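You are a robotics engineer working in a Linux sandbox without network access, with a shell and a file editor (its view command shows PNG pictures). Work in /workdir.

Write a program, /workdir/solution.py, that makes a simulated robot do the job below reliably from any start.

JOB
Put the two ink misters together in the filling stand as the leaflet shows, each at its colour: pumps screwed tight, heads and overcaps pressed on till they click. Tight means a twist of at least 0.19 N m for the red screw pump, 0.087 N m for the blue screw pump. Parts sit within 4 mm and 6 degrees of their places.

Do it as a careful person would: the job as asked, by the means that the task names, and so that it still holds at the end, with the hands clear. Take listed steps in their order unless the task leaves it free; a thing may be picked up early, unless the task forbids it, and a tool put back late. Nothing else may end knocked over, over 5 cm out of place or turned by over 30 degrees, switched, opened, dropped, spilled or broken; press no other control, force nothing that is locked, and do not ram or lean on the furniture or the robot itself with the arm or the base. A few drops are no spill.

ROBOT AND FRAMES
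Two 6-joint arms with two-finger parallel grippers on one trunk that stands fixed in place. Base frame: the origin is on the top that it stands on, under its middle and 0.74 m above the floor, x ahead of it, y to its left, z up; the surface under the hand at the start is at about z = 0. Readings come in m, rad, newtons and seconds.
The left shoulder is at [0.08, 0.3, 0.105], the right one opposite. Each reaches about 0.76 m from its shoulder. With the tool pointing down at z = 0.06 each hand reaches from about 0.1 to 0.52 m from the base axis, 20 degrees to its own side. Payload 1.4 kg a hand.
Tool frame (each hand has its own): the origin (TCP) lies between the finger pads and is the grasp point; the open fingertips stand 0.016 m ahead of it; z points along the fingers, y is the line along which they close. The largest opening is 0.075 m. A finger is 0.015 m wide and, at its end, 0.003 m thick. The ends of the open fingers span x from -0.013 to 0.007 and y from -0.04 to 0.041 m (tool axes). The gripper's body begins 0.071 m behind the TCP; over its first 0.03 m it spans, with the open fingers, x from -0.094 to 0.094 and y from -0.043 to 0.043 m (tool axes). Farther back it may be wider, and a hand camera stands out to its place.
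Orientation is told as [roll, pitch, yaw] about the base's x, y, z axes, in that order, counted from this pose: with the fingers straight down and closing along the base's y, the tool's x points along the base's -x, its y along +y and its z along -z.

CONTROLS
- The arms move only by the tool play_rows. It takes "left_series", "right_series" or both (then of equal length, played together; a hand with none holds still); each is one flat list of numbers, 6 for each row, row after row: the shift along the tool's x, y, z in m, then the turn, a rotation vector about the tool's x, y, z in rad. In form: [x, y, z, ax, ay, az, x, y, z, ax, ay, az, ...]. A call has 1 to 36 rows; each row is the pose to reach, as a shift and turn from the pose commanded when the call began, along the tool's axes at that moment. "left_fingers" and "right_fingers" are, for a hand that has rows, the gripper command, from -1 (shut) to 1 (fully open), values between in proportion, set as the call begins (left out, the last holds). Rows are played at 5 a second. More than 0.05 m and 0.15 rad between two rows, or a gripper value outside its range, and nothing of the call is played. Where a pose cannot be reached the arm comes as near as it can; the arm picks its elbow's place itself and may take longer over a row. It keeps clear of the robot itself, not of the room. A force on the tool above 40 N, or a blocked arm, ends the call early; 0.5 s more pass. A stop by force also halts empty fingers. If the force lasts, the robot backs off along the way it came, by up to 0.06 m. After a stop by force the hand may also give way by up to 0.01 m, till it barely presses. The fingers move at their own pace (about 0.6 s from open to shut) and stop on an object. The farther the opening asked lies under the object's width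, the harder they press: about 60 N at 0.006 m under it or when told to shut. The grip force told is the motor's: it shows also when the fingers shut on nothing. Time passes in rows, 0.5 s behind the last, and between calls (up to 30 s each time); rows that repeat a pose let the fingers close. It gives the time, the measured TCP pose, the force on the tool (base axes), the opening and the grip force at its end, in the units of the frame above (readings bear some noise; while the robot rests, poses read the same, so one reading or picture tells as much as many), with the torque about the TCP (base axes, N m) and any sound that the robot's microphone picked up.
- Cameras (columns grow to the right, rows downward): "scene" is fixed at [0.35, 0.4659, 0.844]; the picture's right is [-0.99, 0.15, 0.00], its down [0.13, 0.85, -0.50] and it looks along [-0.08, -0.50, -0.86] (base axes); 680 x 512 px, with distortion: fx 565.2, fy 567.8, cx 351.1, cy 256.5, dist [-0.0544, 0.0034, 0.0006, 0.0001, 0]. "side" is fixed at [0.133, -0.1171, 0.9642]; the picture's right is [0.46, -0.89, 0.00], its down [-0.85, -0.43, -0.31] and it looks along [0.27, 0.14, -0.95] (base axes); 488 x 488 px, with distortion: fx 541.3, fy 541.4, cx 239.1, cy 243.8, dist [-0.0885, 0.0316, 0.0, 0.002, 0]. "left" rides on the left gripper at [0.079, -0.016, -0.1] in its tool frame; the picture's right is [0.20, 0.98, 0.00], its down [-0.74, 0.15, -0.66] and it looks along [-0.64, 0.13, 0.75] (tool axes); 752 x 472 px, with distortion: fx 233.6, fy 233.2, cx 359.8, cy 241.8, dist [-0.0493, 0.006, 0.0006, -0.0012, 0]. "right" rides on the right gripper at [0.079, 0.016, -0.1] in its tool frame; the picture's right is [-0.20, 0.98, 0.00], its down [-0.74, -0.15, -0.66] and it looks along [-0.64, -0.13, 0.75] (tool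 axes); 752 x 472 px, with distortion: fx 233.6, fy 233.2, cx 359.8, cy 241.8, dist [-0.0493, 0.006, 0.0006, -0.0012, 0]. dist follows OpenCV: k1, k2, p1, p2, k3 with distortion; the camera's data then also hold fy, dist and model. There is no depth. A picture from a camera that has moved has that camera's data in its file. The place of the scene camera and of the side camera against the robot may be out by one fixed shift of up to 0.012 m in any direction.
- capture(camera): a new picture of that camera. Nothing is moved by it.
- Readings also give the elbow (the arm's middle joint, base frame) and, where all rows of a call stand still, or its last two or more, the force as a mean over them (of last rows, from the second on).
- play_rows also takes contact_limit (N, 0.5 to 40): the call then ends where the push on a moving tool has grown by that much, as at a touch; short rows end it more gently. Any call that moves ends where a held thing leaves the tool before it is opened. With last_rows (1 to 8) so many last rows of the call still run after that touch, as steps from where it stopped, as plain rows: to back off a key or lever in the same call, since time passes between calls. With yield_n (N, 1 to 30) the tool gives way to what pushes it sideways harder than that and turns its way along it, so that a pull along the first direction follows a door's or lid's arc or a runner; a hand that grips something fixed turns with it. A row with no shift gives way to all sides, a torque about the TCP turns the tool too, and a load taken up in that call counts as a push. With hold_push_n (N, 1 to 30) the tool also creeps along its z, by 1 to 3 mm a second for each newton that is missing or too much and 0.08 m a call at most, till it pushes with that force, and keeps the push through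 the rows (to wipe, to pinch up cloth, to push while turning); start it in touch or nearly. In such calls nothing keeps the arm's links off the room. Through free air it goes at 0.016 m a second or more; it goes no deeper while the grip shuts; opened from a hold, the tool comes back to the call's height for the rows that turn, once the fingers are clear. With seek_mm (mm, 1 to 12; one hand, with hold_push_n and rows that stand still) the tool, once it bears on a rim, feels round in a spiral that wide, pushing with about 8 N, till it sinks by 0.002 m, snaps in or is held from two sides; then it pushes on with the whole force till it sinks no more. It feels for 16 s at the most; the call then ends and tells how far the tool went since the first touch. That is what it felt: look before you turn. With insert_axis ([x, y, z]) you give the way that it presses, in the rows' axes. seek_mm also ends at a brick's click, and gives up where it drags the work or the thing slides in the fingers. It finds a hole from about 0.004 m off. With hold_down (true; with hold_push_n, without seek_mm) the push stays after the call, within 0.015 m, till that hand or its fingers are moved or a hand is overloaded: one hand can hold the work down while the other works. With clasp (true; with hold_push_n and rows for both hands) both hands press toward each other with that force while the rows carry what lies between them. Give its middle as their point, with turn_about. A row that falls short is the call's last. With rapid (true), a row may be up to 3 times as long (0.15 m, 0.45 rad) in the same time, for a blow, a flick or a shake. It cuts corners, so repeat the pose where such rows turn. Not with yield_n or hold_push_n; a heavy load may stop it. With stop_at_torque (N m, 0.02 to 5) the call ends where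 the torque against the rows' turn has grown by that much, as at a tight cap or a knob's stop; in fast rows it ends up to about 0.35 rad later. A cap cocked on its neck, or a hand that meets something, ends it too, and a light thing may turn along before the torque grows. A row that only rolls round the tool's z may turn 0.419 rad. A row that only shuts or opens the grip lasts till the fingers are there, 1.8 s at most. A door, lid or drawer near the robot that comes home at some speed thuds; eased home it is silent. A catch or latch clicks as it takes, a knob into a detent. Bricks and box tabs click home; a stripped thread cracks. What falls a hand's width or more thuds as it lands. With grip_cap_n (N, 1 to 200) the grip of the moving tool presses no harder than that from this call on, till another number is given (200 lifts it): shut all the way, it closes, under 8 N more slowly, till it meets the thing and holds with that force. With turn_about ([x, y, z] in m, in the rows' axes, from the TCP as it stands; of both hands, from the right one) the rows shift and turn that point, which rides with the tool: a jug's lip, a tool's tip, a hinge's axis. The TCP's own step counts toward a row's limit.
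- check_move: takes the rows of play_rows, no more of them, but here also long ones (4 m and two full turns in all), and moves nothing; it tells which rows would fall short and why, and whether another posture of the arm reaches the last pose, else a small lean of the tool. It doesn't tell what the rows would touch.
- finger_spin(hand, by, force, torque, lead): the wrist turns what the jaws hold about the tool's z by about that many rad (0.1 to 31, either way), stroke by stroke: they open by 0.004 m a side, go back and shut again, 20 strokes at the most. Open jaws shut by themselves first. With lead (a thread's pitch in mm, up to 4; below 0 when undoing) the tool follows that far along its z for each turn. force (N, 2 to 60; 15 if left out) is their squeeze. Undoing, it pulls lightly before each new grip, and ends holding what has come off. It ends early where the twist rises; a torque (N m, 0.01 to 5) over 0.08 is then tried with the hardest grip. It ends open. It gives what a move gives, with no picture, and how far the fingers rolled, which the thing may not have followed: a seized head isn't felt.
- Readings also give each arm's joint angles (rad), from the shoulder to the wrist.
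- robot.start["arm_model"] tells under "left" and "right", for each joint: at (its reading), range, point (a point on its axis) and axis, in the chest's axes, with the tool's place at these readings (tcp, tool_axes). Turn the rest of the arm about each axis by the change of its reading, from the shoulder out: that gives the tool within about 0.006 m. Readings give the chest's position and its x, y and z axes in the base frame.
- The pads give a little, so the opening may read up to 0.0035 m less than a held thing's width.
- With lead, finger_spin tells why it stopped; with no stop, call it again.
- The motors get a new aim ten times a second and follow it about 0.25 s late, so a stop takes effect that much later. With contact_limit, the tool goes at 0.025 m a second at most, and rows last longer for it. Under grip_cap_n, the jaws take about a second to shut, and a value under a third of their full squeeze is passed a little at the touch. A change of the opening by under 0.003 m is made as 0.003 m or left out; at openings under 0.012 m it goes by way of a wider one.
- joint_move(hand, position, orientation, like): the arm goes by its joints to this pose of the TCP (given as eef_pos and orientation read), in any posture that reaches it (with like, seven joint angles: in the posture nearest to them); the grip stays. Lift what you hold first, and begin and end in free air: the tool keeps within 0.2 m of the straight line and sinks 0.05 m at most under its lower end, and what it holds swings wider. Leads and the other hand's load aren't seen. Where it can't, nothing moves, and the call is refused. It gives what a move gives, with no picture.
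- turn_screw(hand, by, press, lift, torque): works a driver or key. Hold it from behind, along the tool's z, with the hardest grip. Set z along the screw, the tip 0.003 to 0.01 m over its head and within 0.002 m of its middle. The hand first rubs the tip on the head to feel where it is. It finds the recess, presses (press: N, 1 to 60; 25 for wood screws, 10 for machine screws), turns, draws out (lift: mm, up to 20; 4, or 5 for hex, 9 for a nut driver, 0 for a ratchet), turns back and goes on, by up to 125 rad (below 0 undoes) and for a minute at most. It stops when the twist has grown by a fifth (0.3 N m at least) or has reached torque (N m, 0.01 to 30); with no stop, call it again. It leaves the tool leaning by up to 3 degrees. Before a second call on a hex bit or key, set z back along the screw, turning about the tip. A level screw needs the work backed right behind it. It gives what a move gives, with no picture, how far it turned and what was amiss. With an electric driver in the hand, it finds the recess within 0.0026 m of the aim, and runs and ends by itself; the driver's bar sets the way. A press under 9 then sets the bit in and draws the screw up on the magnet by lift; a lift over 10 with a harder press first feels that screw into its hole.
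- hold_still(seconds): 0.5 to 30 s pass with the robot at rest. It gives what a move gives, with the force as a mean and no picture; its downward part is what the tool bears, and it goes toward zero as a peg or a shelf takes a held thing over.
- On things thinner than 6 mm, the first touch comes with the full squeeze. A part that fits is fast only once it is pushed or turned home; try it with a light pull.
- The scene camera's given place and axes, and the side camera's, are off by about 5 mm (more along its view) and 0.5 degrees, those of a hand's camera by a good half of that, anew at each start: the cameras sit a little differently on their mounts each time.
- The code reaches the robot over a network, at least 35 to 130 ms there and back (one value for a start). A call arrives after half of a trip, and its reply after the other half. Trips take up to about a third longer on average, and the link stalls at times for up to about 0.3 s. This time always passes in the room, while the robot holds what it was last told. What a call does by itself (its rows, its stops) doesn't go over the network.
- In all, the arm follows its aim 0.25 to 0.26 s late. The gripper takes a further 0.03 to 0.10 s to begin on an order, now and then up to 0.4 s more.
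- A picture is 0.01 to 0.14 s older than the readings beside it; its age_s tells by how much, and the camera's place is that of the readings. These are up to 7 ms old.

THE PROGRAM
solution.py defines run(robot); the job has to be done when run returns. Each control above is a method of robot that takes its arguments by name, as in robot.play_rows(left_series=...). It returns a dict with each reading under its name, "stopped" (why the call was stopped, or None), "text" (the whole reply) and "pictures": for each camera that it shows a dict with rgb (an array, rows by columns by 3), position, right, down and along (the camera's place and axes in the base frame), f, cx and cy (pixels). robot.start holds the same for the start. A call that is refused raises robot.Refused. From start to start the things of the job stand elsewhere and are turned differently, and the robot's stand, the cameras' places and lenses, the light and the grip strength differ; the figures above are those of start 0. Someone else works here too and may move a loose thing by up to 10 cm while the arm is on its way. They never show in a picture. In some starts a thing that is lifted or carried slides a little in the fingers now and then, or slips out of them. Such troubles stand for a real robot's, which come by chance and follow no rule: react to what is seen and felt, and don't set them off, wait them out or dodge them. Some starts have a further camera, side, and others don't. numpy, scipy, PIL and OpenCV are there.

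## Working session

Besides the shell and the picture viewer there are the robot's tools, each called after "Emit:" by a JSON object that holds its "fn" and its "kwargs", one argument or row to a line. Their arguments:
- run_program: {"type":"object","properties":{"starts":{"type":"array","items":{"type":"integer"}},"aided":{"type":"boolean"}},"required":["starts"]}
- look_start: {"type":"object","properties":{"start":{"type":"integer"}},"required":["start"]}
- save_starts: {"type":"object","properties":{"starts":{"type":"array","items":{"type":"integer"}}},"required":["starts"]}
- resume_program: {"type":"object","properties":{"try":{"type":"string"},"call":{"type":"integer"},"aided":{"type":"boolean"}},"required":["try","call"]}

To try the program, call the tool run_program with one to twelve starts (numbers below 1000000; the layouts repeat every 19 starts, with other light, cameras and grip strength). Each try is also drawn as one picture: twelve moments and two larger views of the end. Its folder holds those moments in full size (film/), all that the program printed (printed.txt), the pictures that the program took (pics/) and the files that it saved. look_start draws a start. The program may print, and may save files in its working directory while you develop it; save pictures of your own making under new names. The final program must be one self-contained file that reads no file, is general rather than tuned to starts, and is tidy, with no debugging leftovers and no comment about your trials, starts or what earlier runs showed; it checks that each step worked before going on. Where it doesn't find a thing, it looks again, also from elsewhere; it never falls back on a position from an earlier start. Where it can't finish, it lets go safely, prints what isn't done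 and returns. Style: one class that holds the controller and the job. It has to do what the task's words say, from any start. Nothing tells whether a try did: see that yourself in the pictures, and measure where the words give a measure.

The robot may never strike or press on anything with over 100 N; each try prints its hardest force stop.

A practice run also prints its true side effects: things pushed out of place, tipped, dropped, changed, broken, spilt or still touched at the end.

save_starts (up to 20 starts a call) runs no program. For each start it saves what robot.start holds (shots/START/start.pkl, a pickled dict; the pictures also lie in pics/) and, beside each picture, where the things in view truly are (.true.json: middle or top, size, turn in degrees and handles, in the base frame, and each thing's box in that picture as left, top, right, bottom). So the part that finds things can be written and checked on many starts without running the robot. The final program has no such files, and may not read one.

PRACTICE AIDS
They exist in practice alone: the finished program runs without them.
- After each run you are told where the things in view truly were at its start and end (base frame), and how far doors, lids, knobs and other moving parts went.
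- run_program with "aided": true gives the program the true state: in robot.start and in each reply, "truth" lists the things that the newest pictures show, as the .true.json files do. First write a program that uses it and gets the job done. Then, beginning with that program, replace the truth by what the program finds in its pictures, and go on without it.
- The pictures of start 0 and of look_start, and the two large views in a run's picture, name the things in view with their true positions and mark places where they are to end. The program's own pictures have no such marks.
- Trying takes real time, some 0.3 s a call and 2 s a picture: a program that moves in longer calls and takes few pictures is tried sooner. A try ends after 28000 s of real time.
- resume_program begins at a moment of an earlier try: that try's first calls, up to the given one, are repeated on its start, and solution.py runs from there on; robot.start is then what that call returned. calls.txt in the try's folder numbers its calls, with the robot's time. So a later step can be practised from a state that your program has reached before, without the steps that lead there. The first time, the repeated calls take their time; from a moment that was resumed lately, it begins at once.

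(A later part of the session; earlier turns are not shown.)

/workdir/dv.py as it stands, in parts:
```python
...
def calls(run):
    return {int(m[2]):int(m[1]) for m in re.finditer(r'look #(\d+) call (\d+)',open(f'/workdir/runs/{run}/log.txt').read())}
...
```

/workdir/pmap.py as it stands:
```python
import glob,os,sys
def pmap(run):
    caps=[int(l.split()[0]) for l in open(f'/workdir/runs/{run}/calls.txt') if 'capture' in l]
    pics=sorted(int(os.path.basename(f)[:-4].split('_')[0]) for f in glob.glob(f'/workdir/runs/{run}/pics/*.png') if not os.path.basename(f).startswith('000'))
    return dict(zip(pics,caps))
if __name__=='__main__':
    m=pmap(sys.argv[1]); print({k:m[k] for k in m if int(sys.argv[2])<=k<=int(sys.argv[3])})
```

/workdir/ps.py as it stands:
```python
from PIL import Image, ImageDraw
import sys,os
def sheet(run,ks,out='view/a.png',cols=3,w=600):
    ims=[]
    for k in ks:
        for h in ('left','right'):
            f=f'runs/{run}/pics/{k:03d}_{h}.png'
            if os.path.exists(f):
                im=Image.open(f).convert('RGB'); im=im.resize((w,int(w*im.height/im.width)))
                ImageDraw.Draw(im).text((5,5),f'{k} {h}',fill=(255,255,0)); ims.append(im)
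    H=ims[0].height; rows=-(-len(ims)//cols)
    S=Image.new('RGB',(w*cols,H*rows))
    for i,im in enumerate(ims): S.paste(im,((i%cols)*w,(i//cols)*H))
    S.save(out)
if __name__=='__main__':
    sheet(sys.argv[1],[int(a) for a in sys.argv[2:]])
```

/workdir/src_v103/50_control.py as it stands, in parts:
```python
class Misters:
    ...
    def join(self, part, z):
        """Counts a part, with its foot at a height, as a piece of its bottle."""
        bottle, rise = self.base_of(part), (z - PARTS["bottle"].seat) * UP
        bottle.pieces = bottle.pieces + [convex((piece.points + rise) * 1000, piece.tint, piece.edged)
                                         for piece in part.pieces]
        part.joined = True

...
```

```bash
cd /workdir && sed -n '/^class Misters/,$p' solution.py | sed -n 1,460p
```

```text
class Misters:
    """The controller of the two arms and the job that it does. A step that goes wrong raises RuntimeError."""

    def __init__(self, robot):
        self.robot = robot
        self.now = dict(robot.start)
        self.arms = {hand: make_arm(robot.start, hand) for hand in HANDS}
        for hand, arm in self.arms.items():
            arm.command, arm.adrift, arm.parked, arm.low = self.joints(hand), True, False, 0.0
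            arm.play, arm.droop, arm.lag = np.zeros(6), np.zeros(6), FRICTION.copy()
            arm.gains = white_balance(robot.start["pictures"][hand])
            side = 1 if hand == "left" else -1
            poses = [([x, side * y, z], hand_pose(side * heading, lean, side * way))
                     for x, y, z, heading, lean, way in SURVEY]
            arm.survey = [solve_joints(arm, p, r, model=chain)[0] for p, r in poses]
        self.room = [make_thing("table", None, np.zeros(3))]
        self.things = {key: make_thing(*key) for key in [("stand", None), *product(PARTS, HOLES)]}
        self.views, self.pictures, self.sweeps = [], 0, 0
        self.current, self.choice, self.held = None, None, None

    # ------------------------------------------------------------ readings

    def call(self, name, **arguments):
        try:
            reply = getattr(self.robot, name)(**arguments)
        except self.robot.Refused as refusal:
            raise RuntimeError(f"{name} was refused: {refusal}") from None
        self.now.update(reply)
        if self.current and any(sound in str(reply.get("heard")) for sound in ("snap", "click")):
            self.current.clicked = True
        return reply

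    def read_pose(self, hand):
        roll, pitch, yaw = self.now[hand + "_orientation"]
        return np.array(self.now[hand + "_eef_pos"]), about(2, yaw) @ about(1, pitch) @ about(0, roll) @ DOWN

    def joints(self, hand):
        coarse = np.array(self.now[hand + "_joint angles"])[JOINTS]
        return (coarse + solve_joints(self.arms[hand], *self.read_pose(hand), coarse, chain, 2)[0]) / 2

    def pose(self, hand):
        return true_chain(self.arms[hand], self.joints(hand), self.arms[hand].play)[:2]

    def opening(self, hand):
        return self.now[hand + "_opening"]

    # ------------------------------------------------------------ motion

    def play(self, hand, postures, **options):
        """Plays joint commands as rows, with further rows between those that lie too far apart."""
        arm = self.arms[hand]
        postures = np.clip(np.vstack([arm.command, postures]), arm.limits[:, 0] + 0.004, arm.limits[:, 1] - 0.004)
        p, r = chain(arm, postures)[:2]
        sizes = np.maximum(np.linalg.norm(np.diff(p, axis=0), axis=1) / 0.046,
                           np.linalg.norm(turn_of(r[1:] @ inverse(r[:-1])), axis=1) / 0.143)
        rows = np.vstack([np.linspace(a, b, int(size) + 2)[1:] for a, b, size in zip(postures, postures[1:], sizes)])
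        arm.parked = False
        for first in range(0, len(rows), 36):
            (p0, r0), (p, r) = chain(arm, arm.command)[:2], chain(arm, rows[first:first + 36])[:2]
            series = np.c_[(p - p0) @ r0, turn_of(r0.T @ r)].ravel().tolist()
            stopped = self.call("play_rows", **{hand + "_series": series}, **options)["stopped"]
            arm.command = self.joints(hand) if stopped else rows[first:first + 36][-1]
            arm.play = np.tanh((arm.command - arm.droop - self.joints(hand)) / 0.004)
            if stopped:
                arm.adrift = True
                raise RuntimeError(f"the {hand} arm was stopped: {stopped}")

    def grip(self, hand, opening, force=200):
        fingers = {hand + "_fingers": float(np.clip(opening / 0.0375 - 1, -1, 1))}
        self.play(hand, [self.arms[hand].command] * (4 if opening else 7), grip_cap_n=force, **fingers)

    def anchor(self, hand):
        """Rows count from the pose commanded last; a joint move in free air makes that pose known."""
        arm = self.arms[hand]
        command = solve_joints(arm, *self.read_pose(hand), self.joints(hand), chain)[0]
        self.call("joint_move", hand=hand, position=list(self.now[hand + "_eef_pos"]),
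                  orientation=list(self.now[hand + "_orientation"]))
        arm.command, arm.adrift, arm.droop = command, False, np.zeros(6)

    def glide(self, hand, p, r, free=True):
        """A slow straight move that leads every joint by its friction, and in free air learns that friction."""
        arm, start = self.arms[hand], self.joints(hand)
        p0, r0 = true_chain(arm, start)[:2]
        twist = turn_of(r @ r0.T)
        parts = np.linspace(0, 1, 3 + int(np.linalg.norm(p - p0) / 0.007 + np.linalg.norm(twist) / 0.06))[:, None]
        way, room = solve_joints(arm, p0 + (p - p0) * parts, turn(twist * parts) @ r0, start + 0 * parts)
        way = np.vstack([start, way[1:][np.cumprod(room[1:] > -0.05) > 0]])
        if len(way) > 1:
            signs = np.tanh(np.diff(way, axis=0) * len(way) / 0.003)
            leads = np.maximum(arm.lag, free * signs[0] * (arm.command - arm.droop - start))
            rows = way[1:] + leads * signs + arm.droop
            self.play(hand, np.vstack([rows, rows[-1]]))
            steady = free * (np.abs(way[-1] - start) > 0.012) * (np.abs(signs.mean(0)) > 0.9)
            lag = np.clip((rows[-1] - arm.droop - self.joints(hand)) * signs[-1], 0.003, 0.03)
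            arm.lag += 0.5 * steady * (lag - arm.lag)

    def shift(self, hand, rise, free=True):
        p, r = self.pose(hand)
        self.glide(hand, p + rise * UP, r, free)

    def place(self, hand, goal, tolerance=0.001):
        """Brings the joints to a posture closely: shakes off their friction and makes up for the arm's droop."""
        arm = self.arms[hand]
        p, r = true_chain(arm, goal)[:2]
        if np.linalg.norm(p - self.pose(hand)[0]) > 0.005:
            self.glide(hand, p, r)
        for _ in range(3):
            centre = goal + arm.droop
            self.play(hand, np.vstack([centre, centre + SHAKE, centre]))
            arm.play = np.zeros(6)
            arm.droop = np.clip(arm.droop + 0.7 * (goal - self.joints(hand)), -0.025, 0.025)
            if np.linalg.norm(p - self.pose(hand)[0]) < tolerance:
                break

    def swing(self, hand, point, depth):
        """Lowers a point of the tool by the shoulder alone, so that the other joints stay exactly where they are."""
        arm, q = self.arms[hand], self.joints(hand)
        p, r, points, axes = true_chain(arm, q)
        angle = -depth / jacobian(p + r @ point, points, axes)[2, 1]
        goal = arm.command.copy()
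        goal[1] = q[1] + arm.droop[1] + np.sign(angle) * arm.lag[1] + angle
        self.play(hand, np.linspace(arm.command, goal, 3 + int(abs(goal[1] - arm.command[1]) / 0.006))[1:])

    def bearing(self, hand, q, force):
        """The commands with which the fingertips push down with a force in these postures."""
        arm = self.arms[hand]
        p, r, points, axes = true_chain(arm, q)
        torques = -force * jacobian(p + apply(r, FINGERTIP), points, axes)[..., 2, :]
        return q + arm.droop + torques / STIFFNESS + FRICTION * [0, 1, 1, 0, 0, 0] * np.sign(force)

    def push(self, hand, q, force):
        command = self.bearing(hand, q, force)
        self.play(hand, np.vstack([spaced(self.arms[hand], [self.arms[hand].command, command], 0.008), command]))

    def withdraw(self, hand):
        """Goes straight up from where the hand has been working low."""
        arm = self.arms[hand]
        height, arm.low = arm.low - self.pose(hand)[0][2], 0.0
        if height > 0.003:
            self.shift(hand, height, free=False)

    def way(self, hand, goal):
        arm = self.arms[hand]
        return route(arm, self.joints(hand), goal, self.opening(hand), self.obstacles(hand), self.load(hand))

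    def best_reached(self, options, rise=0.0):
        """Of options, each with a merit, a hand and a tool pose, the best that a free way leads over, or None."""
        for option in sorted(options, key=lambda option: -option.merit)[:24]:
            option.q, room = solve_joints(self.arms[option.hand], option.p + rise * UP, option.r)
            if room >= 0 and self.way(option.hand, option.q) is not None:
                return option
        return None

    def travel(self, hand, goal):
        """Takes a hand to a posture over a free way, the other one parked."""
        for other, arm in self.arms.items():
            if other != hand and not arm.parked:
                self.park(other)
        self.fly(hand, goal)

    def fly(self, hand, goal):
        arm = self.arms[hand]
        self.withdraw(hand)
        if arm.adrift:
            self.anchor(hand)
        stations = self.way(hand, goal)
        if stations is None:
            raise RuntimeError(f"the {hand} arm has no free way")
        stations = [arm.command, *(stations[1:] + arm.droop)]
        self.play(hand, np.vstack([np.vstack([spaced(arm, [a, b], 0.03), b]) for a, b in zip(stations, stations[1:])
                                   if a is stations[0] or np.abs(a - b).max() > 1e-3]))

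    def park(self, hand):
        self.fly(hand, self.arms[hand].survey[-1])
        self.arms[hand].parked = True

    # ------------------------------------------------------------ the scene

    def resting(self, *but):
        """The room and the things whose places are known."""
        but += (self.held.thing,) if self.held else ()
        return self.room + [thing for thing in self.things.values()
                            if thing.t is not None and not thing.joined and not any(thing is other for other in but)]

    def obstacles(self, hand, *but):
        other = self.arms[HANDS[hand == "left"]]
        return self.resting(*but) + gripper_things(*true_chain(other, other.survey[-1])[:2], 0.075)

    def load(self, hand):
        if not self.held or self.held.hand != hand:
            return np.zeros((0, 3))
        return surface(self.held.thing.pieces, 0.012) @ self.held.r.T + self.held.t

    def base_of(self, part):
        return self.things[("stand", None) if part.kind == "bottle" else ("bottle", part.colour)]

    def on_axis(self, part, z):
        """The point at a height on the axis of the part's place."""
        base = self.base_of(part)
        foot = base.t + base.r @ HOLES[part.colour] if part.kind == "bottle" else base.t
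        return foot + base.r[:, 2] * (z - foot[2])

    def home(self, part):
        """The part where it is to be let go of."""
        return moved(part, self.on_axis(part, PARTS[part.kind].seat + THREAD * (part.kind == "pump")), np.eye(3))

    def at_home(self, part):
        highest = self.home(part).t[2] + (0.0045 if part.kind == "cap" else 0.0035)
        return (np.linalg.norm(part.t - self.on_axis(part, part.t[2])) < 0.003 and plumb(part)
                and PARTS[part.kind].seat - 0.003 < part.t[2] < highest)

    # ------------------------------------------------------------ seeing

    def look(self, hand, free=True):
        """A picture from a hand, its camera placed by the arm's calibration and by the board's grid."""
        arm = self.arms[hand]
        free = free and not (self.held and self.held.thing.kind == "bottle")
        view = make_view(self.call("capture", camera=hand)["pictures"][hand], arm.gains)
        p, r = self.read_pose(hand)
        shot = Record(q=self.joints(hand), play=arm.play, mount_t=(view.t - p) @ r, mount_r=r.T @ view.r)
        view.t, view.r, j = camera_pose(arm, shot)
        information = gauge(view, j @ arm.spread @ j.T + POSE_NOISE * (4 if free else 16))
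        if information is not None and free:
            shot.t, shot.r, shot.information = view.t, view.r, information
            arm.shots.append(shot)
            calibrate(arm)
        self.pictures += 1
        view.hand, view.shot, view.number, view.opening = hand, shot, self.pictures, self.opening(hand)
        view.slack = 2.0 if information is None else 0.5
        mount(view, arm)
        self.views = self.views[-39:] + [view]
        if information is not None and view.t[2] > 0.14:
            self.review(view)
        return view

    def around(self, thing, view):
        """What else may hide the thing in a view."""
        holds_other = self.held and self.held.thing is not thing and self.held.hand == view.hand
        return self.resting(thing) + ([carried(self.held, *view.tool)] if holds_other else [])

    def review(self, view):
        """Notes the things that a view shows not to be where they were. If they are many, the view is at fault."""
        fits = [(thing, fit_thing(thing, [view], self.around(thing, view), resting_doubt(thing, 0.003), (6, 3)))
                for thing in self.resting() if thing.kind in RESTS and thing.missed is None and not thing.seated]
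        gone = [thing for thing, fit in fits if fit.expected > 30 and fit.support < 0.25]
        if len(gone) > 2:
            view.slack = 2.0
        else:
            for thing in gone:
                thing.missed = view.number

    def follow(self, thing, view):
        """Updates a resting thing's place from one view. In the fingers' shade a part of its outline has to do."""
        others, reaches, wedged = self.around(thing, view), (14, 8, 5, 3, 2), False
        fit = near = fit_thing(thing, [view], others, resting_doubt(thing, 0.001))
        if near.expected < 12:
            return
        if near.support < 0.65:
            fit = favoured(near, fit_thing(thing, [view], others, resting_doubt(thing), reaches))
            if thing.seated:
                tipped = favoured(near, fit_thing(thing, [view], others, wedging_doubt(), reaches))
                wedged = tipped.support > fit.support and not plumb(tipped)
        if fit.support > 0.58 and not wedged:
            thing.t, thing.r, thing.missed = fit.t, fit.r, None
        elif wedged or near.support < 0.4 or np.linalg.norm(near.t - thing.t) > 0.002:
            thing.missed = thing.missed or view.number
            raise RuntimeError(f"the {name_of(thing)} isn't seen where it was")

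    def confirm(self, part, view, planned, others_too=True):
        """Makes sure that a plan still holds. One view tells no height, so a part that is off is looked for anew."""
        self.follow(part, view)
        if np.linalg.norm(part.t - planned) > 0.004:
            part.missed = view.number
        if part.missed or others_too and any(thing.missed for thing in self.resting()):
            raise RuntimeError("things have moved")

    def look_at(self, point, way=None):
        """A view of a point from a direction, or else from one that the latest views haven't had."""
        r = hand_pose(np.arange(24) * np.pi / 12, np.array([[0.0], [0.3], [0.6]])) + np.zeros((4, 1, 1, 1, 1))
        p = point - r[..., 0] * 0.025 - r[..., 2] * np.array([0.05, 0.09, 0.13, 0.16])[:, None, None, None]
        p, r = p[p[..., 2] > 0.135], r[p[..., 2] > 0.135]
        sights = p + r @ [0.079, 0, -0.1] - point
        far, sights = np.linalg.norm(sights, axis=1), unit(sights)
        if way is None:
            earlier = unit([view.t - point for view in self.views[-4:]])
            merit = np.minimum(np.arccos(np.clip(sights @ earlier.T, -1, 1)).min(1), 0.7)
        else:
            merit = 2 * sights @ way
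        merit += (cast(self.resting(), point + 0.003 * UP, sights).depths > far) - 2 * far
        options = []
        for hand in [self.held.hand] if self.held else HANDS:
            arm = self.arms[hand]
            worth = rate(arm, p, r, self.opening(hand), 0, self.obstacles(hand), self.load(hand))[1]
            options += [Record(merit=worth[k] + merit[k] - 0.15 * arm.parked, hand=hand, p=p[k], r=r[k])
                        for k in np.flatnonzero(worth > 0.7)]
        best = self.best_reached(options)
        if not best:
            raise RuntimeError("no camera can be brought to look")
        self.travel(best.hand, best.q)
        return self.look(best.hand)

    def sweep(self):
        """Views of the whole board, with the cameras turned differently from one time to the next."""
        roll, self.sweeps = np.eye(6)[5] * (0, 0.5, -0.5, 0.25, -0.25)[self.sweeps % 5], self.sweeps + 1
        for hand in [self.held.hand] if self.held else HANDS:
            arm = self.arms[hand]
            for q in arm.survey:
                self.travel(hand, np.clip(q + roll, arm.limits[:, 0] + 0.02, arm.limits[:, 1] - 0.02))
                self.look(hand)

    def link_arms(self):
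        """Each arm counts the grid's cells from its own readings; the stand as both see it makes the counts agree."""
        known = self.room + [make_thing("board", None, find_board(self.views))]
        sides = [[view for view in self.views if view.hand == hand] for hand in HANDS]
        stand = best_fit(fit for views in sides for fit in search(make_thing("stand"), views, known))
        if not stand:
            return False
        shifted = [moved(stand, stand.t + GRID * np.r_[cells, 0], stand.r) for cells in product(range(-3, 4), repeat=2)]
        stands = [best_fit(fit_thing(guess, views, known, resting_doubt(guess, 0.002), (3, 2)) for guess in shifted)
                  for views in sides]
        if min(stand.support for stand in stands) < 0.6:
            return False
        arm, shift = self.arms["right"], np.round((stands[0].t - stands[1].t) / GRID) * GRID
        arm.errors[:3] += shift
        for record in arm.shots + [view for view in self.views if view.hand == "right"]:
            record.t = record.t + shift
        for view in self.views:
            mount(view, self.arms[view.hand])
        middle = find_board(self.views)
        self.room += [make_thing("board", None, middle), make_thing("leaflet", None, middle)]
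        self.room += [make_thing("base", None, (arm.points[0] + arm.errors[:3]) * [1, 1, 0])
                      for arm in self.arms.values()]
        return True

    def possible(self, fit, known):
        """No part lies inside another thing, or lower on its mister than its seat."""
        if fit.kind not in PARTS:
            return True
        if np.linalg.norm(fit.t - self.on_axis(fit, fit.t[2])) < 0.006:
            return fit.t[2] > PARTS[fit.kind].seat - 0.003
        centres = np.array([piece.centre for piece in fit.pieces if piece.edged])
        return clearance(known, centres @ fit.r.T + fit.t).min() > 0.003

    def candidate(self, thing):
        """The best place for a missed thing in the views since then: loose, or on its mister."""
        views = [view for view in self.views if view.number >= thing.missed]
        known = [other for other in self.resting(thing) if other.missed is None]
        fits = search(thing, views, known)
        if thing.seated:
            fits += [fit_thing(self.home(thing), views[-6:], known, resting_doubt(thing), WIDE)]
        if thing is self.current or thing.tried:
            t, r = self.home(thing).t, self.base_of(thing).r
            doubt = np.diag([0.001, 0.001, 0.003, 0.01, 0.01, 0.01]) ** 2
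            fits += [fit_thing(moved(thing, t + rise * r[:, 2], r), views[-6:], known, doubt, WIDE)
                     for rise in (-0.005, 0, 0.005, 0.012, 0.022)]
        fits = sorted((fit for fit in fits if self.possible(fit, known)), key=lambda fit: -fit.support)
        if fits and fits[0].support < 0.75:
            freer = (leaning(fit, views, known) for fit in fits[:4])
            return favoured(fits[0], best_fit(fit for fit in freer if self.possible(fit, known)) or fits[0])
        return best_fit(fits)

    def find(self, thing):
        """Finds a missed thing again: in the latest views, then from other sides, then all over the board."""
        for attempt in range(12):
            fit = self.candidate(thing)
            if fit and fit.support > 0.64 and fit.crossed:
                break
            likely = fit if fit and fit.support > (0.5 if attempt else 0.64) else thing
            if attempt % 4 == 3 or likely.t is None:
                thing.missed = self.pictures + 1
                self.sweep()
            else:
                self.look_at(middle_of(likely))
        else:
            raise RuntimeError(f"the {name_of(thing)} isn't found")
        thing.facing = thing.kind not in SMALL or thing.facing and np.linalg.norm(fit.t - thing.t) < 0.004
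        thing.t, thing.r, thing.since, thing.missed = fit.t, fit.r, thing.missed, None
        if thing.seated:
            self.follow(self.base_of(thing), self.views[-1])
            thing.seated = self.at_home(thing)
        if thing.kind == "pump":
            self.place_rack()
        for other in self.things.values():
            if other.seated and thing.kind == "stand":
                other.t = self.home(other).t

    def place_rack(self):
        """The rack stands under the pumps that hang in it."""
        hanging = [pump for pump in self.resting() if pump.kind == "pump" and pump.missed is None
                   and abs(pump.t[2] - RACK_Z) < 0.002 and pump.r[2, 2] > 0.99]
        if len(hanging) == 2:
            x, y, _ = hanging[1].t - hanging[0].t
            if abs(np.hypot(x, y) - np.linalg.norm(HOOKS["blue"] - HOOKS["red"])) > 0.008:
                return
            self.things.setdefault(("rack", None), make_thing("rack", None, np.zeros(3))).r = about(2, np.arctan2(y, x))
        rack = self.things.get(("rack", None))
        if rack and hanging:
            rack.t = np.mean([pump.t - rack.r @ HOOKS[pump.colour] for pump in hanging], 0) * [1, 1, 0] + MAT_Z * UP

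    def refresh(self):
        for thing in list(self.things.values()):
            if thing.missed is not None and not thing.joined and not (self.held and self.held.thing is thing):
                self.find(thing)

    def tell_ends(self, part):
        """Makes the open end of a cap or head its foot, looking at its ends if the views so far don't tell."""
        length = PARTS[part.kind].length
        for attempt in range(4):
            evidence = hollowness(part, [view for view in self.views if view.number >= part.since], self.resting(part))
            if abs(evidence) > 0.8 or attempt == 3:
                break
            axis = part.r[:, 2] * (np.sign(part.r[2, 2]) if abs(part.r[2, 2]) > 0.7 else (-1) ** attempt)
            self.follow(part, self.look_at(middle_of(part) + axis * (length / 2 + 0.002), unit(axis + 0.5 * UP)))
        if evidence < 0:
            part.t, part.r = part.t + part.r[:, 2] * length, part.r @ DOWN
        part.facing = True

    # ------------------------------------------------------------ picking and putting

    def open_spots(self, part):
        """An open spot of the board for each hand."""
        spots = self.room[1].t + list(product(np.arange(-0.11, 0.11, 0.02), np.arange(-0.34, 0.35, 0.02), [0.03]))
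        openness = clearance(self.resting(part)[len(self.room):], spots, 0.07)
        return [spots[(openness - 0.15 * np.linalg.norm(spots[:, :2] - handy, axis=1)).argmax()]
                for handy in ((0.3, 0.16), (0.3, -0.16))]

    def grips(self, hand, posed, part, styles, limit=9.0):
        return rate_grips(self.arms[hand], posed, styles, self.obstacles(hand, part), limit)

    def detours(self, part):
        """Poses to let go of the part in, each with the worth of the best grip that takes it on from there to its
        place. A head or cap that is upside down is let go of aslant, so that it falls on its side."""
        styles, spots, inverted, found = grip_styles(part.kind), self.open_spots(part), part.r[2, 2] < -0.5, []
        homes = {hand: self.grips(hand, self.home(part), part, styles).worth for hand in HANDS}
        rests = RESTS[part.kind][1:] if inverted or part.kind == "pump" else RESTS[part.kind]
        for spot, (tilt, _, _) in product(spots, rests):
            for spin in about(2, np.arange(12 if tilt else 1) * np.pi / 6):
                rest = laid(part, spot, spin @ about(1, tilt))
                onward = max((self.grips(hand, rest, part, styles, homes[hand]).worth - styles.awkward).max()
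                             for hand in HANDS)
                found += [(laid(part, spot, spin @ about(1, tilt + slant)), max(onward, 0.05) - 0.2 * slant)
                          for slant in ((0, 0.25, 0.5) if inverted else (0,))]
        return found + [(moved(part, laid(part, spot, part.r).t + rise * UP, part.r), -0.5 - 30 * rise)
                        for spot, rise in product(spots, (0, 0.005, 0.012))]

    def choose_grip(self, part):
        """A grip that also suits the part's place, or else a rest on the way. Grips that gave trouble count less."""
        styles = grip_styles(part.kind)
        picks = {hand: self.grips(hand, part, part, styles) for hand in HANDS}

        def options(posed, cost):
            for hand, pick in picks.items():
                worth = self.grips(hand, posed, part, styles, pick.worth).worth
                for k in np.flatnonzero(worth):
                    yield Record(merit=worth[k] - styles.awkward[k] - cost - 0.25 * part.tried.count((hand, k)),
                                 hand=hand, style=k, p=pick.p[k], r=pick.r[k], opening=pick.opening[k],
                                 width=styles.width[k])

        found = list(options(self.home(part), 0))
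        if all(option.merit < 0.2 for option in found) and any(pick.worth.any() for pick in picks.values()):
```

```bash
cd /workdir && sed -n '/^class Misters/,$p' solution.py | sed -n '461,$p'
```

```text
            found += [option for rest, onward in self.detours(part) for option in options(rest, 0.9 - min(onward, 0.6))]
        distinct = {(option.hand, option.style): option for option in sorted(found, key=lambda option: option.merit)}
        return self.best_reached(distinct.values(), PARTS[part.kind].lift)

    def choose_nudge(self, part):
        """A free way to push a part toward the open: the hand, the tool's pose behind the part, and its shift."""
        middle, things = middle_of(part), self.resting(part)[len(self.room):]
        cloud = surface([piece for piece in part.pieces if piece.edged], 0.008) @ part.r.T + part.t + 0.002 * UP
        ways = about(2, np.arange(24) * np.pi / 12)[:, 0]
        gaps = clearance(things, cloud + ways[:, None, None] * np.linspace(0, 0.04, 5)[:, None, None]).min(-1)
        ends = middle + 0.04 * ways
        merit = clearance(things, ends, 0.07) - [0.01 * part.tried.count(k) for k in range(len(ways))]
        merit -= 0.5 * np.linalg.norm(ends[:, None] - self.open_spots(part), axis=2).min(1)
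        r = hand_pose(np.arange(12)[:, None, None] * np.pi / 6, np.array([[0.15], [0.45], [0.75]]),
                      np.arange(8) * np.pi / 4).reshape(-1, 3, 3)
        for k in sorted(np.flatnonzero(gaps.min(1) > min(gaps[0, 0], 0.0015) - 0.0005), key=lambda k: -merit[k]):
            tips = middle - ways[k] * (((middle - cloud) @ ways[k]).max() + 0.012)
            p, options = np.r_[tips[:2], lowest(part) + 0.006] - r[..., 2] * FINGERTIP[2], []
            for hand, arm in self.arms.items():
                first, worth = rate(arm, p, r, 0, 0.04, self.obstacles(hand))
                for reach in (0.025, 0.05):
                    q, then = rate(arm, p + reach * ways[k], r, 0, 0.04, self.obstacles(hand, part), wanted=worth > 0)
                    worth = np.minimum(worth, then) * (np.abs(q - first).max(1) < 0.8)
                options.append((worth.max(), hand, worth.argmax()))
            worth, hand, pose = max(options)
            if worth > 0.4:
                part.tried.append(int(k))
                return hand, p[pose], r[pose], 0.05 * ways[k]
        raise RuntimeError(f"there is no room to get at the {name_of(part)}")

    def nudge(self, part):
        """Pushes a part that can't be gripped along its floor with the shut fingertips."""
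        if part.kind not in SMALL and part.r[2, 2] > 0.9:
            raise RuntimeError(f"there is no room to grip the {name_of(part)}")
        hand, p, r, shift = self.choose_nudge(part)
        self.grip(hand, 0, 20)
        self.travel(hand, self.posture(hand, p + 0.04 * UP, r))
        self.arms[hand].low = p[2] + 0.04
        self.place(hand, self.posture(hand, p + 0.035 * UP, r))
        self.confirm(part, self.look(hand), part.t)
        p, r = self.in_arm_frame(self.views[-1], p, r)
        part.missed = self.pictures + 1
        self.place(hand, self.posture(hand, p, r))
        self.glide(hand, p + shift, r, free=False)
        self.withdraw(hand)

    def in_arm_frame(self, view, p, r=np.eye(3)):
        """A pose seen in the view just taken, as the arm's joints would place it."""
        (p0, r0), (p1, r1) = view.tool, self.pose(view.hand)
        return p1 + r1 @ r0.T @ (p - p0), r1 @ r0.T @ r

    def posture(self, hand, p, r):
        q, room = solve_joints(self.arms[hand], p, r)
        if room < 0:
            raise RuntimeError(f"the {hand} arm doesn't reach")
        return q

    def pick(self, part):
        size, plan = PARTS[part.kind], self.choose_grip(part)
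        if not plan:
            return self.nudge(part)
        hand, p, r, self.choice = plan.hand, plan.p, plan.r, (plan.hand, plan.style)
        arm, planned = self.arms[hand], moved(part, part.t, part.r)
        self.grip(hand, plan.opening)
        self.travel(hand, plan.q)
        top = max((piece.points @ part.r[2]).max() for piece in part.pieces) + part.t[2]
        for step in range(6):
            view = self.look(hand)
            self.confirm(part, view, planned.t, step < 2)
            change = part.r @ planned.r.T
            goal = self.in_arm_frame(view, part.t + change @ (p - planned.t), change @ r)
            arm.low, miss = p[2] + size.lift, np.abs((goal[0] - self.pose(hand)[0]) @ r)
            if step == 0:
                self.place(hand, self.posture(hand, goal[0] + min(top + 0.024 - p[2], size.lift) * UP, goal[1]))
            elif (miss < np.array([0.0015, 0.0012, 0.001]) * (1 + step / 4)).all():
                break
            else:
                self.glide(hand, *goal)
        else:
            part.missed = view.number
            raise RuntimeError(f"the fingers don't come to the {name_of(part)}")
        self.grip(hand, 0, size.force)
        view = self.look(hand, free=False)
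        fit, (p, r) = fit_thing(part, [view], self.around(part, view), resting_doubt(part, 0.001)), view.tool
        held = self.held = relative(fit, p, r)
        held.hand, held.thing, held.width, held.opening, held.rounds = hand, part, plan.width, plan.opening, 0
        held.patience = len(part.tried) + (-1 if aslant(part) else 1 if part.kind in SMALL else 5)
        self.check_grip()
        square_in_fingers(held)
        posed = carried(held, p, r)
        fit = self.fit_held(posed, view, 1)
        held.seen, held.bias = relative(fit, view.t, view.r), relative(posed, fit.t, fit.r)
        self.take_up()

    def gripping(self):
        return -0.0045 < self.opening(self.held.hand) - self.held.width < 0.0025

    def check_grip(self):
        if not self.gripping():
            raise RuntimeError(f"the {name_of(self.held.thing)} isn't in the grip")

    def fit_held(self, posed, view, play):
        """The held part as a view shows it, given some play to slide down and to turn between the pads."""
        (p, r), axes = view.tool, np.kron(np.eye(2), view.tool[1])
        spread = np.array([0.0004, 0.0002, 0.0004, 0.004, 0.025, 0.004]) * [play, 1, play, 1, play, 1]
        doubt = axes @ np.diag(spread ** 2) @ axes.T + np.diag([0, 0, 0.003 * min(play, 1), 0, 0, 0]) ** 2
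        doubt = pivoted(doubt, p + r[:, 2] * PARTS[posed.kind].depth - posed.t)
        return fit_thing(posed, [view], self.around(self.held.thing, view), doubt, WIDE if play >= 1 else (2,))

    def check_hold(self, view):
        """Looks whether the part has slid in the fingers. The view taken at the grip tells how such a fit errs. A small
        part has to have shifted in the picture, since blur alone can make it seem farther off."""
        self.check_grip()
        held = self.held
        posed = carried(held.seen, view.t, view.r)
        best, believed = (self.fit_held(guess, view, 0.1) for guess in (posed, carried(held.bias, posed.t, posed.r)))
        needed = max(max(best.support, believed.support) + 0.06 + 3 / (best.expected + 1), 0.45)
        for slide, play in ((0, 1), (0.005, 3), (0.012, 3), (0.02, 3)):
            if needed < 0.8:
                fit = self.fit_held(moved(posed, posed.t - slide * UP, posed.r), view, play)
                shift = np.linalg.norm(project(view, middle_of(fit)) - project(view, middle_of(posed)))
                if fit.support > needed and (shift > 1.6 or fit.kind not in SMALL):
                    best, needed = fit, fit.support + 0.03
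        held.seen, found = relative(best, view.t, view.r), relative(carried(held.bias, best.t, best.r), *view.tool)
        held.t, held.r = found.t, found.r

    def holds_down(self, kind):
        """Whether the held part is of a kind and down on its place."""
        part = carried(self.held, *self.pose(self.held.hand))
        return part.kind == kind and np.linalg.norm(part.t - self.home(part).t) < 0.008

    def tug(self):
        """Lifts the held pump a little. If its bottle comes along, the thread has caught; both are lowered again."""
        hand, bottle = self.held.hand, self.base_of(self.held.thing)
        self.swing(hand, self.held.t, -0.008)
        view = self.look(hand, free=False)
        others, doubt = self.around(bottle, view), resting_doubt(bottle, 0.0004)
        resting, *lifted = (fit_thing(moved(bottle, bottle.t + rise * UP, bottle.r), [view], others, doubt)
                            for rise in (0, 0.005, 0.008))
        caught = favoured(resting, best_fit(lifted)) is not resting
        if caught:
            self.swing(hand, self.held.t, 0.009)
        return caught

    def take_up(self):
        """Draws the hand back with the held part. A bottle that is wedged in its hole is only set upright, and a pump
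        that has caught its thread is left there."""
        hand, part = self.held.hand, self.held.thing
        if self.holds_down("bottle"):
            r = self.upright(hand)
            self.glide(hand, self.home(part).t + 0.002 * UP - r @ self.held.t, r, free=False)
            self.lose()
        elif self.holds_down("pump") and self.tug():
            self.release()
            part.t, part.r = self.home(part).t, np.eye(3)
        self.withdraw(hand)

    def upright(self, hand):
        """The tool's axes, turned such that what it holds stands upright."""
        r = self.pose(hand)[1]
        return righting(r @ self.held.r[:, 2]) @ r if self.held else r

    def release(self):
        """Opens the fingers and notes where the part was let go of."""
        held, self.held = self.held, None
        part = carried(held, *self.pose(held.hand))
        held.thing.t, held.thing.r = part.t, part.r
        self.grip(held.hand, held.opening)
        self.withdraw(held.hand)

    def lose(self):
        """Lets go of the part where it has to be looked for afterwards."""
        part = self.held.thing
        part.missed, part.facing = self.pictures + 1, part.kind not in SMALL
        self.release()

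    def stance_for(self, goals):
        """The best tool pose that brings the held part to one of some poses, each given with its worth."""
        held, options = self.held, []
        style = Record(p=-(held.t @ held.r)[None], r=held.r.T[None], width=np.array([held.width]))
        for posed, onward in goals:
            found = self.grips(held.hand, posed, held.thing, style)
            options += [Record(merit=min(worth, onward) + 0.1 * worth, hand=held.hand, p=p, r=r, opening=opening)
                        for worth, p, r, opening in zip(found.worth, found.p, found.r, found.opening) if worth]
        return self.best_reached(options, PARTS[held.thing.kind].lift)

    def carry(self, stance):
        self.travel(stance.hand, stance.q)
        self.arms[stance.hand].low, self.held.opening = stance.p[2] + PARTS[self.held.thing.kind].lift, stance.opening

    def set_aside(self):
        """Puts the held part down on the board, so that it can be gripped in a better way."""
        hand, part = self.held.hand, self.held.thing
        stance = self.stance_for(self.detours(part))
        if not stance:
            raise RuntimeError(f"there is no room to put the {name_of(part)} down")
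        self.carry(stance)
        self.check_hold(self.look(hand))
        self.place(hand, self.posture(hand, stance.p + 0.02 * UP, stance.r))
        view = self.look(hand)
        self.check_hold(view)
        self.shift(hand, MAT_Z - min(map(lowest, [carried(self.held, *view.tool), *view.gripper])), free=False)
        self.lose()

    def aim(self, hand, part, z, tolerance, height=0.0, offset=(0, 0, 0)):
        """Brings the fingertips, or a height on the held part, closely above a point of the part's place, such that a
        swing of the shoulder lands on it. Returns that point of the tool and how far above it is."""
        arm, gap = self.arms[hand], 0.006
        for attempt in range(6):
            view = self.look(hand)
            if self.held:
                self.check_hold(view)
            self.follow(self.base_of(part), view)
            p, r = self.pose(hand)
            target = self.in_arm_frame(view, self.on_axis(part, z))[0] + offset
            point = self.held.t + self.held.r[:, 2] * height if self.held else CORNER
            upright = self.upright(hand)
            goal = self.posture(hand, target - upright @ point, upright)
            way = jacobian(target, *true_chain(arm, goal)[2:])[:3, 1]
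            rise = (p + r @ point - target)[2]
            miss = np.linalg.norm(p + r @ point - target - way * rise / way[2])
            if attempt and miss < tolerance + 0.0002 * attempt and abs(rise - gap) < 0.003:
                return point, rise
            self.place(hand, goal + np.eye(6)[1] * gap / way[2], 0.0007)
        raise RuntimeError(f"the {name_of(part)} doesn't come over its place")

    def enter(self, height, rim, tolerance, depth, force, needed):
        """Leads a height on the held part past the rim that it has to clear, trying a little aside if it sits up."""
        hand, part = self.held.hand, self.held.thing
        step = max(1.3 * tolerance, 0.0007) * unit(self.pose(hand)[1][:, 1] * [1, 1, 0])
        for steps, angle in ASIDE[self.held.rounds % 2]:
            point, rise = self.aim(hand, part, rim, tolerance, height, steps * about(2, np.radians(angle)) @ step)
            self.swing(hand, point, rise + depth)
            if force:
                self.press(hand, [force])
            self.check_grip()
            posed = carried(self.held, *self.look(hand, free=False).tool)
            if part.clicked or posed.t[2] + posed.r[2, 2] * height < rim - needed:
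                return
            if not self.holds_down("pump"):
                self.swing(hand, point, -0.008)
            elif self.tug():
                return
        self.held.rounds += 1
        raise RuntimeError(f"the {name_of(part)} doesn't go in")

    def put(self):
        """Carries the held part to its place and lets go of it there."""
        hand, part = self.held.hand, self.held.thing
        stance = self.stance_for([(self.home(part), 1)])
        if not stance or len(part.tried) > self.held.patience:
            return self.set_aside()
        self.carry(stance)
        for entry in ENTRIES[part.kind]:
            self.enter(*entry)
        if part.kind == "bottle":
            self.shift(hand, PARTS["bottle"].seat - 0.001 - carried(self.held, *self.pose(hand)).t[2], free=False)
            self.press(hand, [3])
        if part.kind == "head" and stance.r[2, 2] < -0.8:
            self.press(hand, (8, 14, 20, 26))
        self.release()
        self.inspect(hand, part)

    # ------------------------------------------------------------ fastening

    def inspect(self, hand, part):
        """Measures a part that has been put on its place."""
        view, base = self.look(hand), self.base_of(part)
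        self.follow(base, view)
        posed = moved(part, self.on_axis(part, part.t[2]), np.eye(3))
        doubt = np.diag([0.0003, 0.0003, 0.004, 0.01, 0.01, 0.01]) ** 2
        if part.kind == "bottle":
            posed, doubt = self.home(part), resting_doubt(posed, 0.002)
        fit = fit_thing(posed, [view], self.around(part, view), doubt, WIDE)
        if fit.support < 0.48 or not self.at_home(fit):
            part.missed = view.number
            raise RuntimeError(f"the {name_of(part)} isn't seen on its place")
        part.t, part.r, part.missed = fit.t, fit.r, None

    def press(self, hand, forces):
        """Pushes down harder and harder till something clicks."""
        q = self.joints(hand)
        for force in forces:
            if not self.current.clicked:
                self.push(hand, q, force)
        self.push(hand, q, 0)

    def stances(self, part, z, leans, opening, *but):
        """For each hand: tool poses with the fingertips on the part's axis, by lean and heading, rated."""
        r = hand_pose(np.arange(48) * -np.pi / 24, np.array(leans)[:, None])
        p = self.on_axis(part, z) - r @ FINGERTIP
        for hand, arm in self.arms.items():
            yield hand, p, r, *rate(arm, p, r, opening, 0.03, self.obstacles(hand, *but))

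    def press_home(self, part):
        """Presses a head or cap down with the shut fingertips."""
        top, leans = part.t[2] + PARTS[part.kind].length, (0.1, 0.2, 0.35, 0.5)
        options = [Record(merit=worth[i, k] - 0.4 * leans[i] - 0.05 * self.arms[hand].parked, hand=hand, p=p[i, k],
                          r=r[i, k])
                   for hand, p, r, _, worth in self.stances(part, top, leans, 0, part, self.base_of(part))
                   for i, k in np.argwhere(worth)]
        stance = self.best_reached(options, 0.03)
        if not stance:
            raise RuntimeError(f"there is no room to press the {name_of(part)}")
        hand = stance.hand
        self.grip(hand, 0, 20)
        self.travel(hand, stance.q)
        self.arms[hand].low = stance.p[2] + 0.03
        ahead = unit(stance.r[:, 0] * [1, 1, 0]) * (0, 0.0015, 0, -0.0015)[len(part.tried) % 4]
        point, rise = self.aim(hand, part, top, 0.001, offset=ahead)
        self.swing(hand, point, rise + 0.004)
        self.press(hand, (10, 16, 22, 28, 33))
        self.withdraw(hand)
        self.grip(hand, 0.05)
        self.inspect(hand, part)

    def plan_strokes(self, pump):
        """The longest clockwise stroke round the pump, as the tool's axes along it."""
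        options = []
        for hand, p, r, q, worth in self.stances(pump, GRIP_Z, (0.26, 0.2, 0.35, 0.45), 0.046):
            for i, first in np.argwhere(worth > 0.4):
                k = (first + np.arange(21)) % 48
                smooth = np.r_[True, np.abs(np.diff(q[i, k], axis=0)).max(1) < 0.35]
                k = k[np.cumprod((worth[i, k] > 0.4) & smooth) > 0]
                options.append(Record(merit=len(k) - 1.5 * i + 3 * worth[i, k].mean(), hand=hand, p=p[i, first],
                                      r=r[i, first], axes=r[i, k]))
        plan = self.best_reached([option for option in options if len(option.axes) > 4], 0.03 + THREAD)
        if not plan:
            raise RuntimeError(f"there is no room to turn the {name_of(pump)}")
        return plan

    def stroke(self, hand, pump, axes, force, firm):
        """Grips the pump's step, bears down, so that the bottle can't turn along, and turns briskly, so that it can't
        creep. The fingers open unloaded, or they would drag it aslant. Returns the twists read on the way."""
        arm, z = self.arms[hand], pump.t[2] + GRIP_Z - PARTS["pump"].seat
        tips = self.in_arm_frame(self.views[-1], self.on_axis(pump, z))[0]
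        way = solve_joints(arm, tips - axes @ FINGERTIP, axes)[0]
        self.place(hand, way[0], 0.0015)
        self.grip(hand, 0, 200 if firm else 30)
        if not 0.015 < self.opening(hand) < 0.029:
            raise RuntimeError(f"the {name_of(pump)} isn't in the grip")
        self.push(hand, way[0], force)
        twists = []
        for part in np.array_split(way[1:], len(way) // 5 if firm else 1):
            self.play(hand, self.bearing(hand, part, force))
            twists.append(self.now[hand + "_moment"][2])
        self.push(hand, way[-1], -1 if firm else 0)
        self.grip(hand, 0.046)
        self.play(hand, way[::-1] + arm.droop)
        return twists

    def screw(self, pump):
        """Runs the pump down its thread and tightens it. The wrist's own friction shows in the twist that is read."""
        plan = self.plan_strokes(pump)
        hand, axes = plan.hand, plan.axes
        self.grip(hand, 0.046)
        self.travel(hand, plan.q)
        self.arms[hand].low = plan.p[2] + 0.03 + THREAD
        needed, force, twists = TIGHT[pump.colour], 12 + 110 * TIGHT[pump.colour], []
        for _ in range(6 + 150 // len(axes)):
            self.inspect(hand, pump)
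            if sum(twist > needed + WRIST_FRICTION for twist in twists) >= 3:
                return self.withdraw(hand)
            if pump.t[2] > PARTS["pump"].seat + 0.0025:
                self.stroke(hand, pump, axes, 8, firm=False)
            else:
                twists += self.stroke(hand, pump, axes, min(force + max(len(twists) - 6, 0), 35), firm=True)
        raise RuntimeError(f"the {name_of(pump)} doesn't get tight")

    def join(self, part, z):
        """Counts a part, with its foot at a height, as a piece of its bottle."""
        bottle, rise = self.base_of(part), (z - PARTS["bottle"].seat) * UP
        bottle.pieces = bottle.pieces + [convex((piece.points + rise) * 1000, piece.tint, piece.edged)
                                         for piece in part.pieces]
        part.joined = True

    def fasten_pump(self, pump):
        """If the screwing breaks off after the thread has caught, pump and bottle are looked for as one."""
        bottle = self.base_of(pump)
        bottle.pieces, pump.joined, pump.missed = SHAPES["bottle"], False, None
        pump.t = self.on_axis(pump, pump.t[2])
        try:
            self.screw(pump)
        except RuntimeError:
            if pump.t[2] < self.home(pump).t[2] - 0.0015:
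                self.join(pump, pump.t[2])
                bottle.missed = self.pictures + 1
            raise

    def fasten(self, part):
        """Makes a part that is on its place fast."""
        if part.kind == "pump":
            self.fasten_pump(part)
        elif part.kind in SMALL and not part.clicked:
            self.press_home(part)
            if not part.clicked:
                part.missed = self.pictures
                raise RuntimeError(f"the {name_of(part)} doesn't click")
        part.seated = True
        if part.kind != "bottle":
            self.join(part, PARTS[part.kind].seat)

    # ------------------------------------------------------------ the job

    def survey(self):
        for hand, arm in self.arms.items():
            p, r = self.read_pose(hand)
            way = solve_joints(arm, p + [[0, 0, 0.025], [-0.08, 0, 0.04]], r, model=chain)[0]
            self.play(hand, spaced(arm, [arm.command, *way], 0.03))
        for _ in range(5):
            self.views = []
            self.sweep()
            if self.link_arms():
                break
        else:
            raise RuntimeError("the stand isn't found")
        self.refresh()

    def undone(self):
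        return [part for part in self.things.values() if part.kind in PARTS and not part.seated]

    def advance(self):
        """Does the next step with a part of the first kind that isn't done."""
        self.refresh()
        parts = [part for part in self.undone() if part.kind == self.undone()[0].kind]
        part = self.current = min(parts, key=lambda part: part.put_off)
        if self.held and self.held.thing is part:
            self.put()
        elif self.held:
            self.set_aside()
        elif part.joined or self.at_home(part):
            self.fasten(part)
        elif not part.facing:
            self.tell_ends(part)
        else:
            part.clicked = False
            self.pick(part)

    def recover(self):
        """After a step went wrong: keeps a part that is still well held, else lets go, and draws the hands back."""
        if self.held and (self.held.thing.clicked or not self.gripping()):
            self.lose()
        elif self.held:
            self.take_up()
        for hand, arm in self.arms.items():
            if arm.low and not self.held:
                self.push(hand, self.joints(hand), 0)
                self.grip(hand, max(self.opening(hand), 0.046 * (self.now[hand + "_grip_force"] > 2)))
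            self.withdraw(hand)

    def assemble(self):
        """Goes on step by step. A part that can't be got at is looked at anew, and the other of its kind goes first."""
        trouble, setbacks = None, 0
        for _ in range(120):
            try:
                if trouble:
                    self.recover()
                self.advance()
                trouble = None
            except (RuntimeError, ValueError) as error:
                trouble, setbacks = error, setbacks + 1
                if setbacks > 30:
                    raise
                if self.current:
                    self.current.tried.append(self.choice)
                if "no room" in str(trouble) and not self.held:
                    self.current.missed, self.current.put_off = self.pictures + 1, setbacks
            if not self.undone():
                return
        raise RuntimeError("it makes no headway")

    def let_go(self):
        """Lowers what is still held onto whatever is under it, and opens the fingers."""
        hand = self.held.hand
        p, r = self.pose(hand)
        points = np.vstack([self.load(hand), FINGERTIP]) @ r.T + p
        self.arms[hand].low = p[2]
        self.shift(hand, -min(cast(self.resting(), point, -UP[None]).depths[0] for point in points), free=False)
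        self.release()

    def retire(self):
        """Leaves the hands empty and clear of the work."""
        for step in (self.recover, self.set_aside, self.let_go, self.release):
            if self.held or step == self.recover:
                with suppress(RuntimeError, ValueError):
                    step()
        for hand in HANDS * 2:
            if not self.arms[hand].parked:
                with suppress(RuntimeError, ValueError):
                    self.park(hand)

    def work(self):
        try:
            self.survey()
            self.assemble()
            print("Both misters are put together.")
        except Exception as trouble:
            print(f"Stopped, since {trouble}. Not done: {', '.join(map(name_of, self.undone()))}.")
        self.retire()


def run(robot):
    Misters(robot).work()
```

```bash
cd /workdir && cat > /tmp/around.py <<'E'
import sys; sys.path.insert(0,'/workdir')
from pmap import pmap
for run,call in (('104_start92',182),('104_start93',493),('104_start95',52),('103_start86',496)):
    m=pmap(run)
    print(run,{k:v for k,v in m.items() if call-28<=v<=call+12})
    print(''.join(open(f'/workdir/runs/{run}/calls.txt').readlines()[call-14:call+3]))
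E
python3 /tmp/around.py
```

```text
104_start92 {192: 157, 201: 165, 213: 176, 222: 184, 224: 186, 227: 189}
169 407.4 s play_rows
170 409.0 s play_rows
171 410.6 s play_rows
172 412.2 s play_rows
173 415.0 s play_rows
174 416.6 s play_rows
175 421.4 s play_rows
176 421.5 s capture
177 427.9 s play_rows
178 428.8 s play_rows
179 429.8 s play_rows
180 431.5 s play_rows
181 433.5 s play_rows
182 434.8 s joint_move
183 438.3 s play_rows
184 438.4 s capture
185 442.0 s play_rows

104_start93 {520: 466, 525: 470, 530: 475, 533: 478, 537: 482, 540: 485, 542: 487, 544: 489, 551: 495, 554: 498, 557: 501, 560: 504}
480 1232.8 s play_rows
481 1238.5 s play_rows
482 1238.6 s capture
483 1240.6 s play_rows
484 1246.8 s play_rows
485 1246.9 s capture
486 1249.0 s play_rows
487 1249.2 s capture
488 1252.3 s play_rows
489 1252.4 s capture
490 1254.9 s play_rows
491 1257.7 s play_rows
492 1259.4 s play_rows
493 1260.5 s joint_move
494 1265.0 s play_rows
495 1265.2 s capture
496 1268.5 s play_rows

104_start95 {29: 24, 32: 26, 34: 28, 37: 30, 39: 32, 42: 34, 44: 36, 46: 38, 51: 41, 58: 45, 60: 47, 63: 49, 69: 54, 72: 56, 76: 59, 80: 62, 82: 64}
39 75.7 s play_rows
40 79.3 s play_rows
41 79.4 s capture
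42 81.1 s play_rows
43 87.3 s play_rows
44 93.5 s play_rows
45 93.6 s capture
46 96.1 s play_rows
47 96.2 s capture
48 99.5 s play_rows
49 99.6 s capture
50 102.2 s play_rows
51 103.8 s play_rows
52 104.8 s joint_move
53 107.8 s play_rows
54 108.0 s capture
55 114.4 s play_rows

103_start86 {524: 469, 528: 472, 533: 477, 536: 480, 540: 484, 544: 488, 546: 490, 548: 492, 554: 498, 557: 500, 560: 503, 565: 508}
483 1284.5 s play_rows
484 1284.5 s capture
485 1286.4 s play_rows
486 1293.0 s play_rows
487 1299.5 s play_rows
488 1299.6 s capture
489 1301.6 s play_rows
490 1301.7 s capture
491 1304.9 s play_rows
492 1305.0 s capture
493 1307.4 s play_rows
494 1311.3 s play_rows
495 1312.9 s play_rows
496 1314.0 s joint_move
497 1317.7 s play_rows
498 1317.8 s capture
499 1321.2 s play_rows
```

```bash
cd /workdir && python3 - <<'E'
from ps import sheet
sheet('104_start92',[192,201,213,222,224,227],'view/a.png')
sheet('104_start93',[540,542,544,551,554,557],'view/b.png')
sheet('104_start95',[58,60,63,69,72,76],'view/c.png')
sheet('103_start86',[544,546,548,554,557,560],'view/d.png')
E
```

```text
(no output)
```

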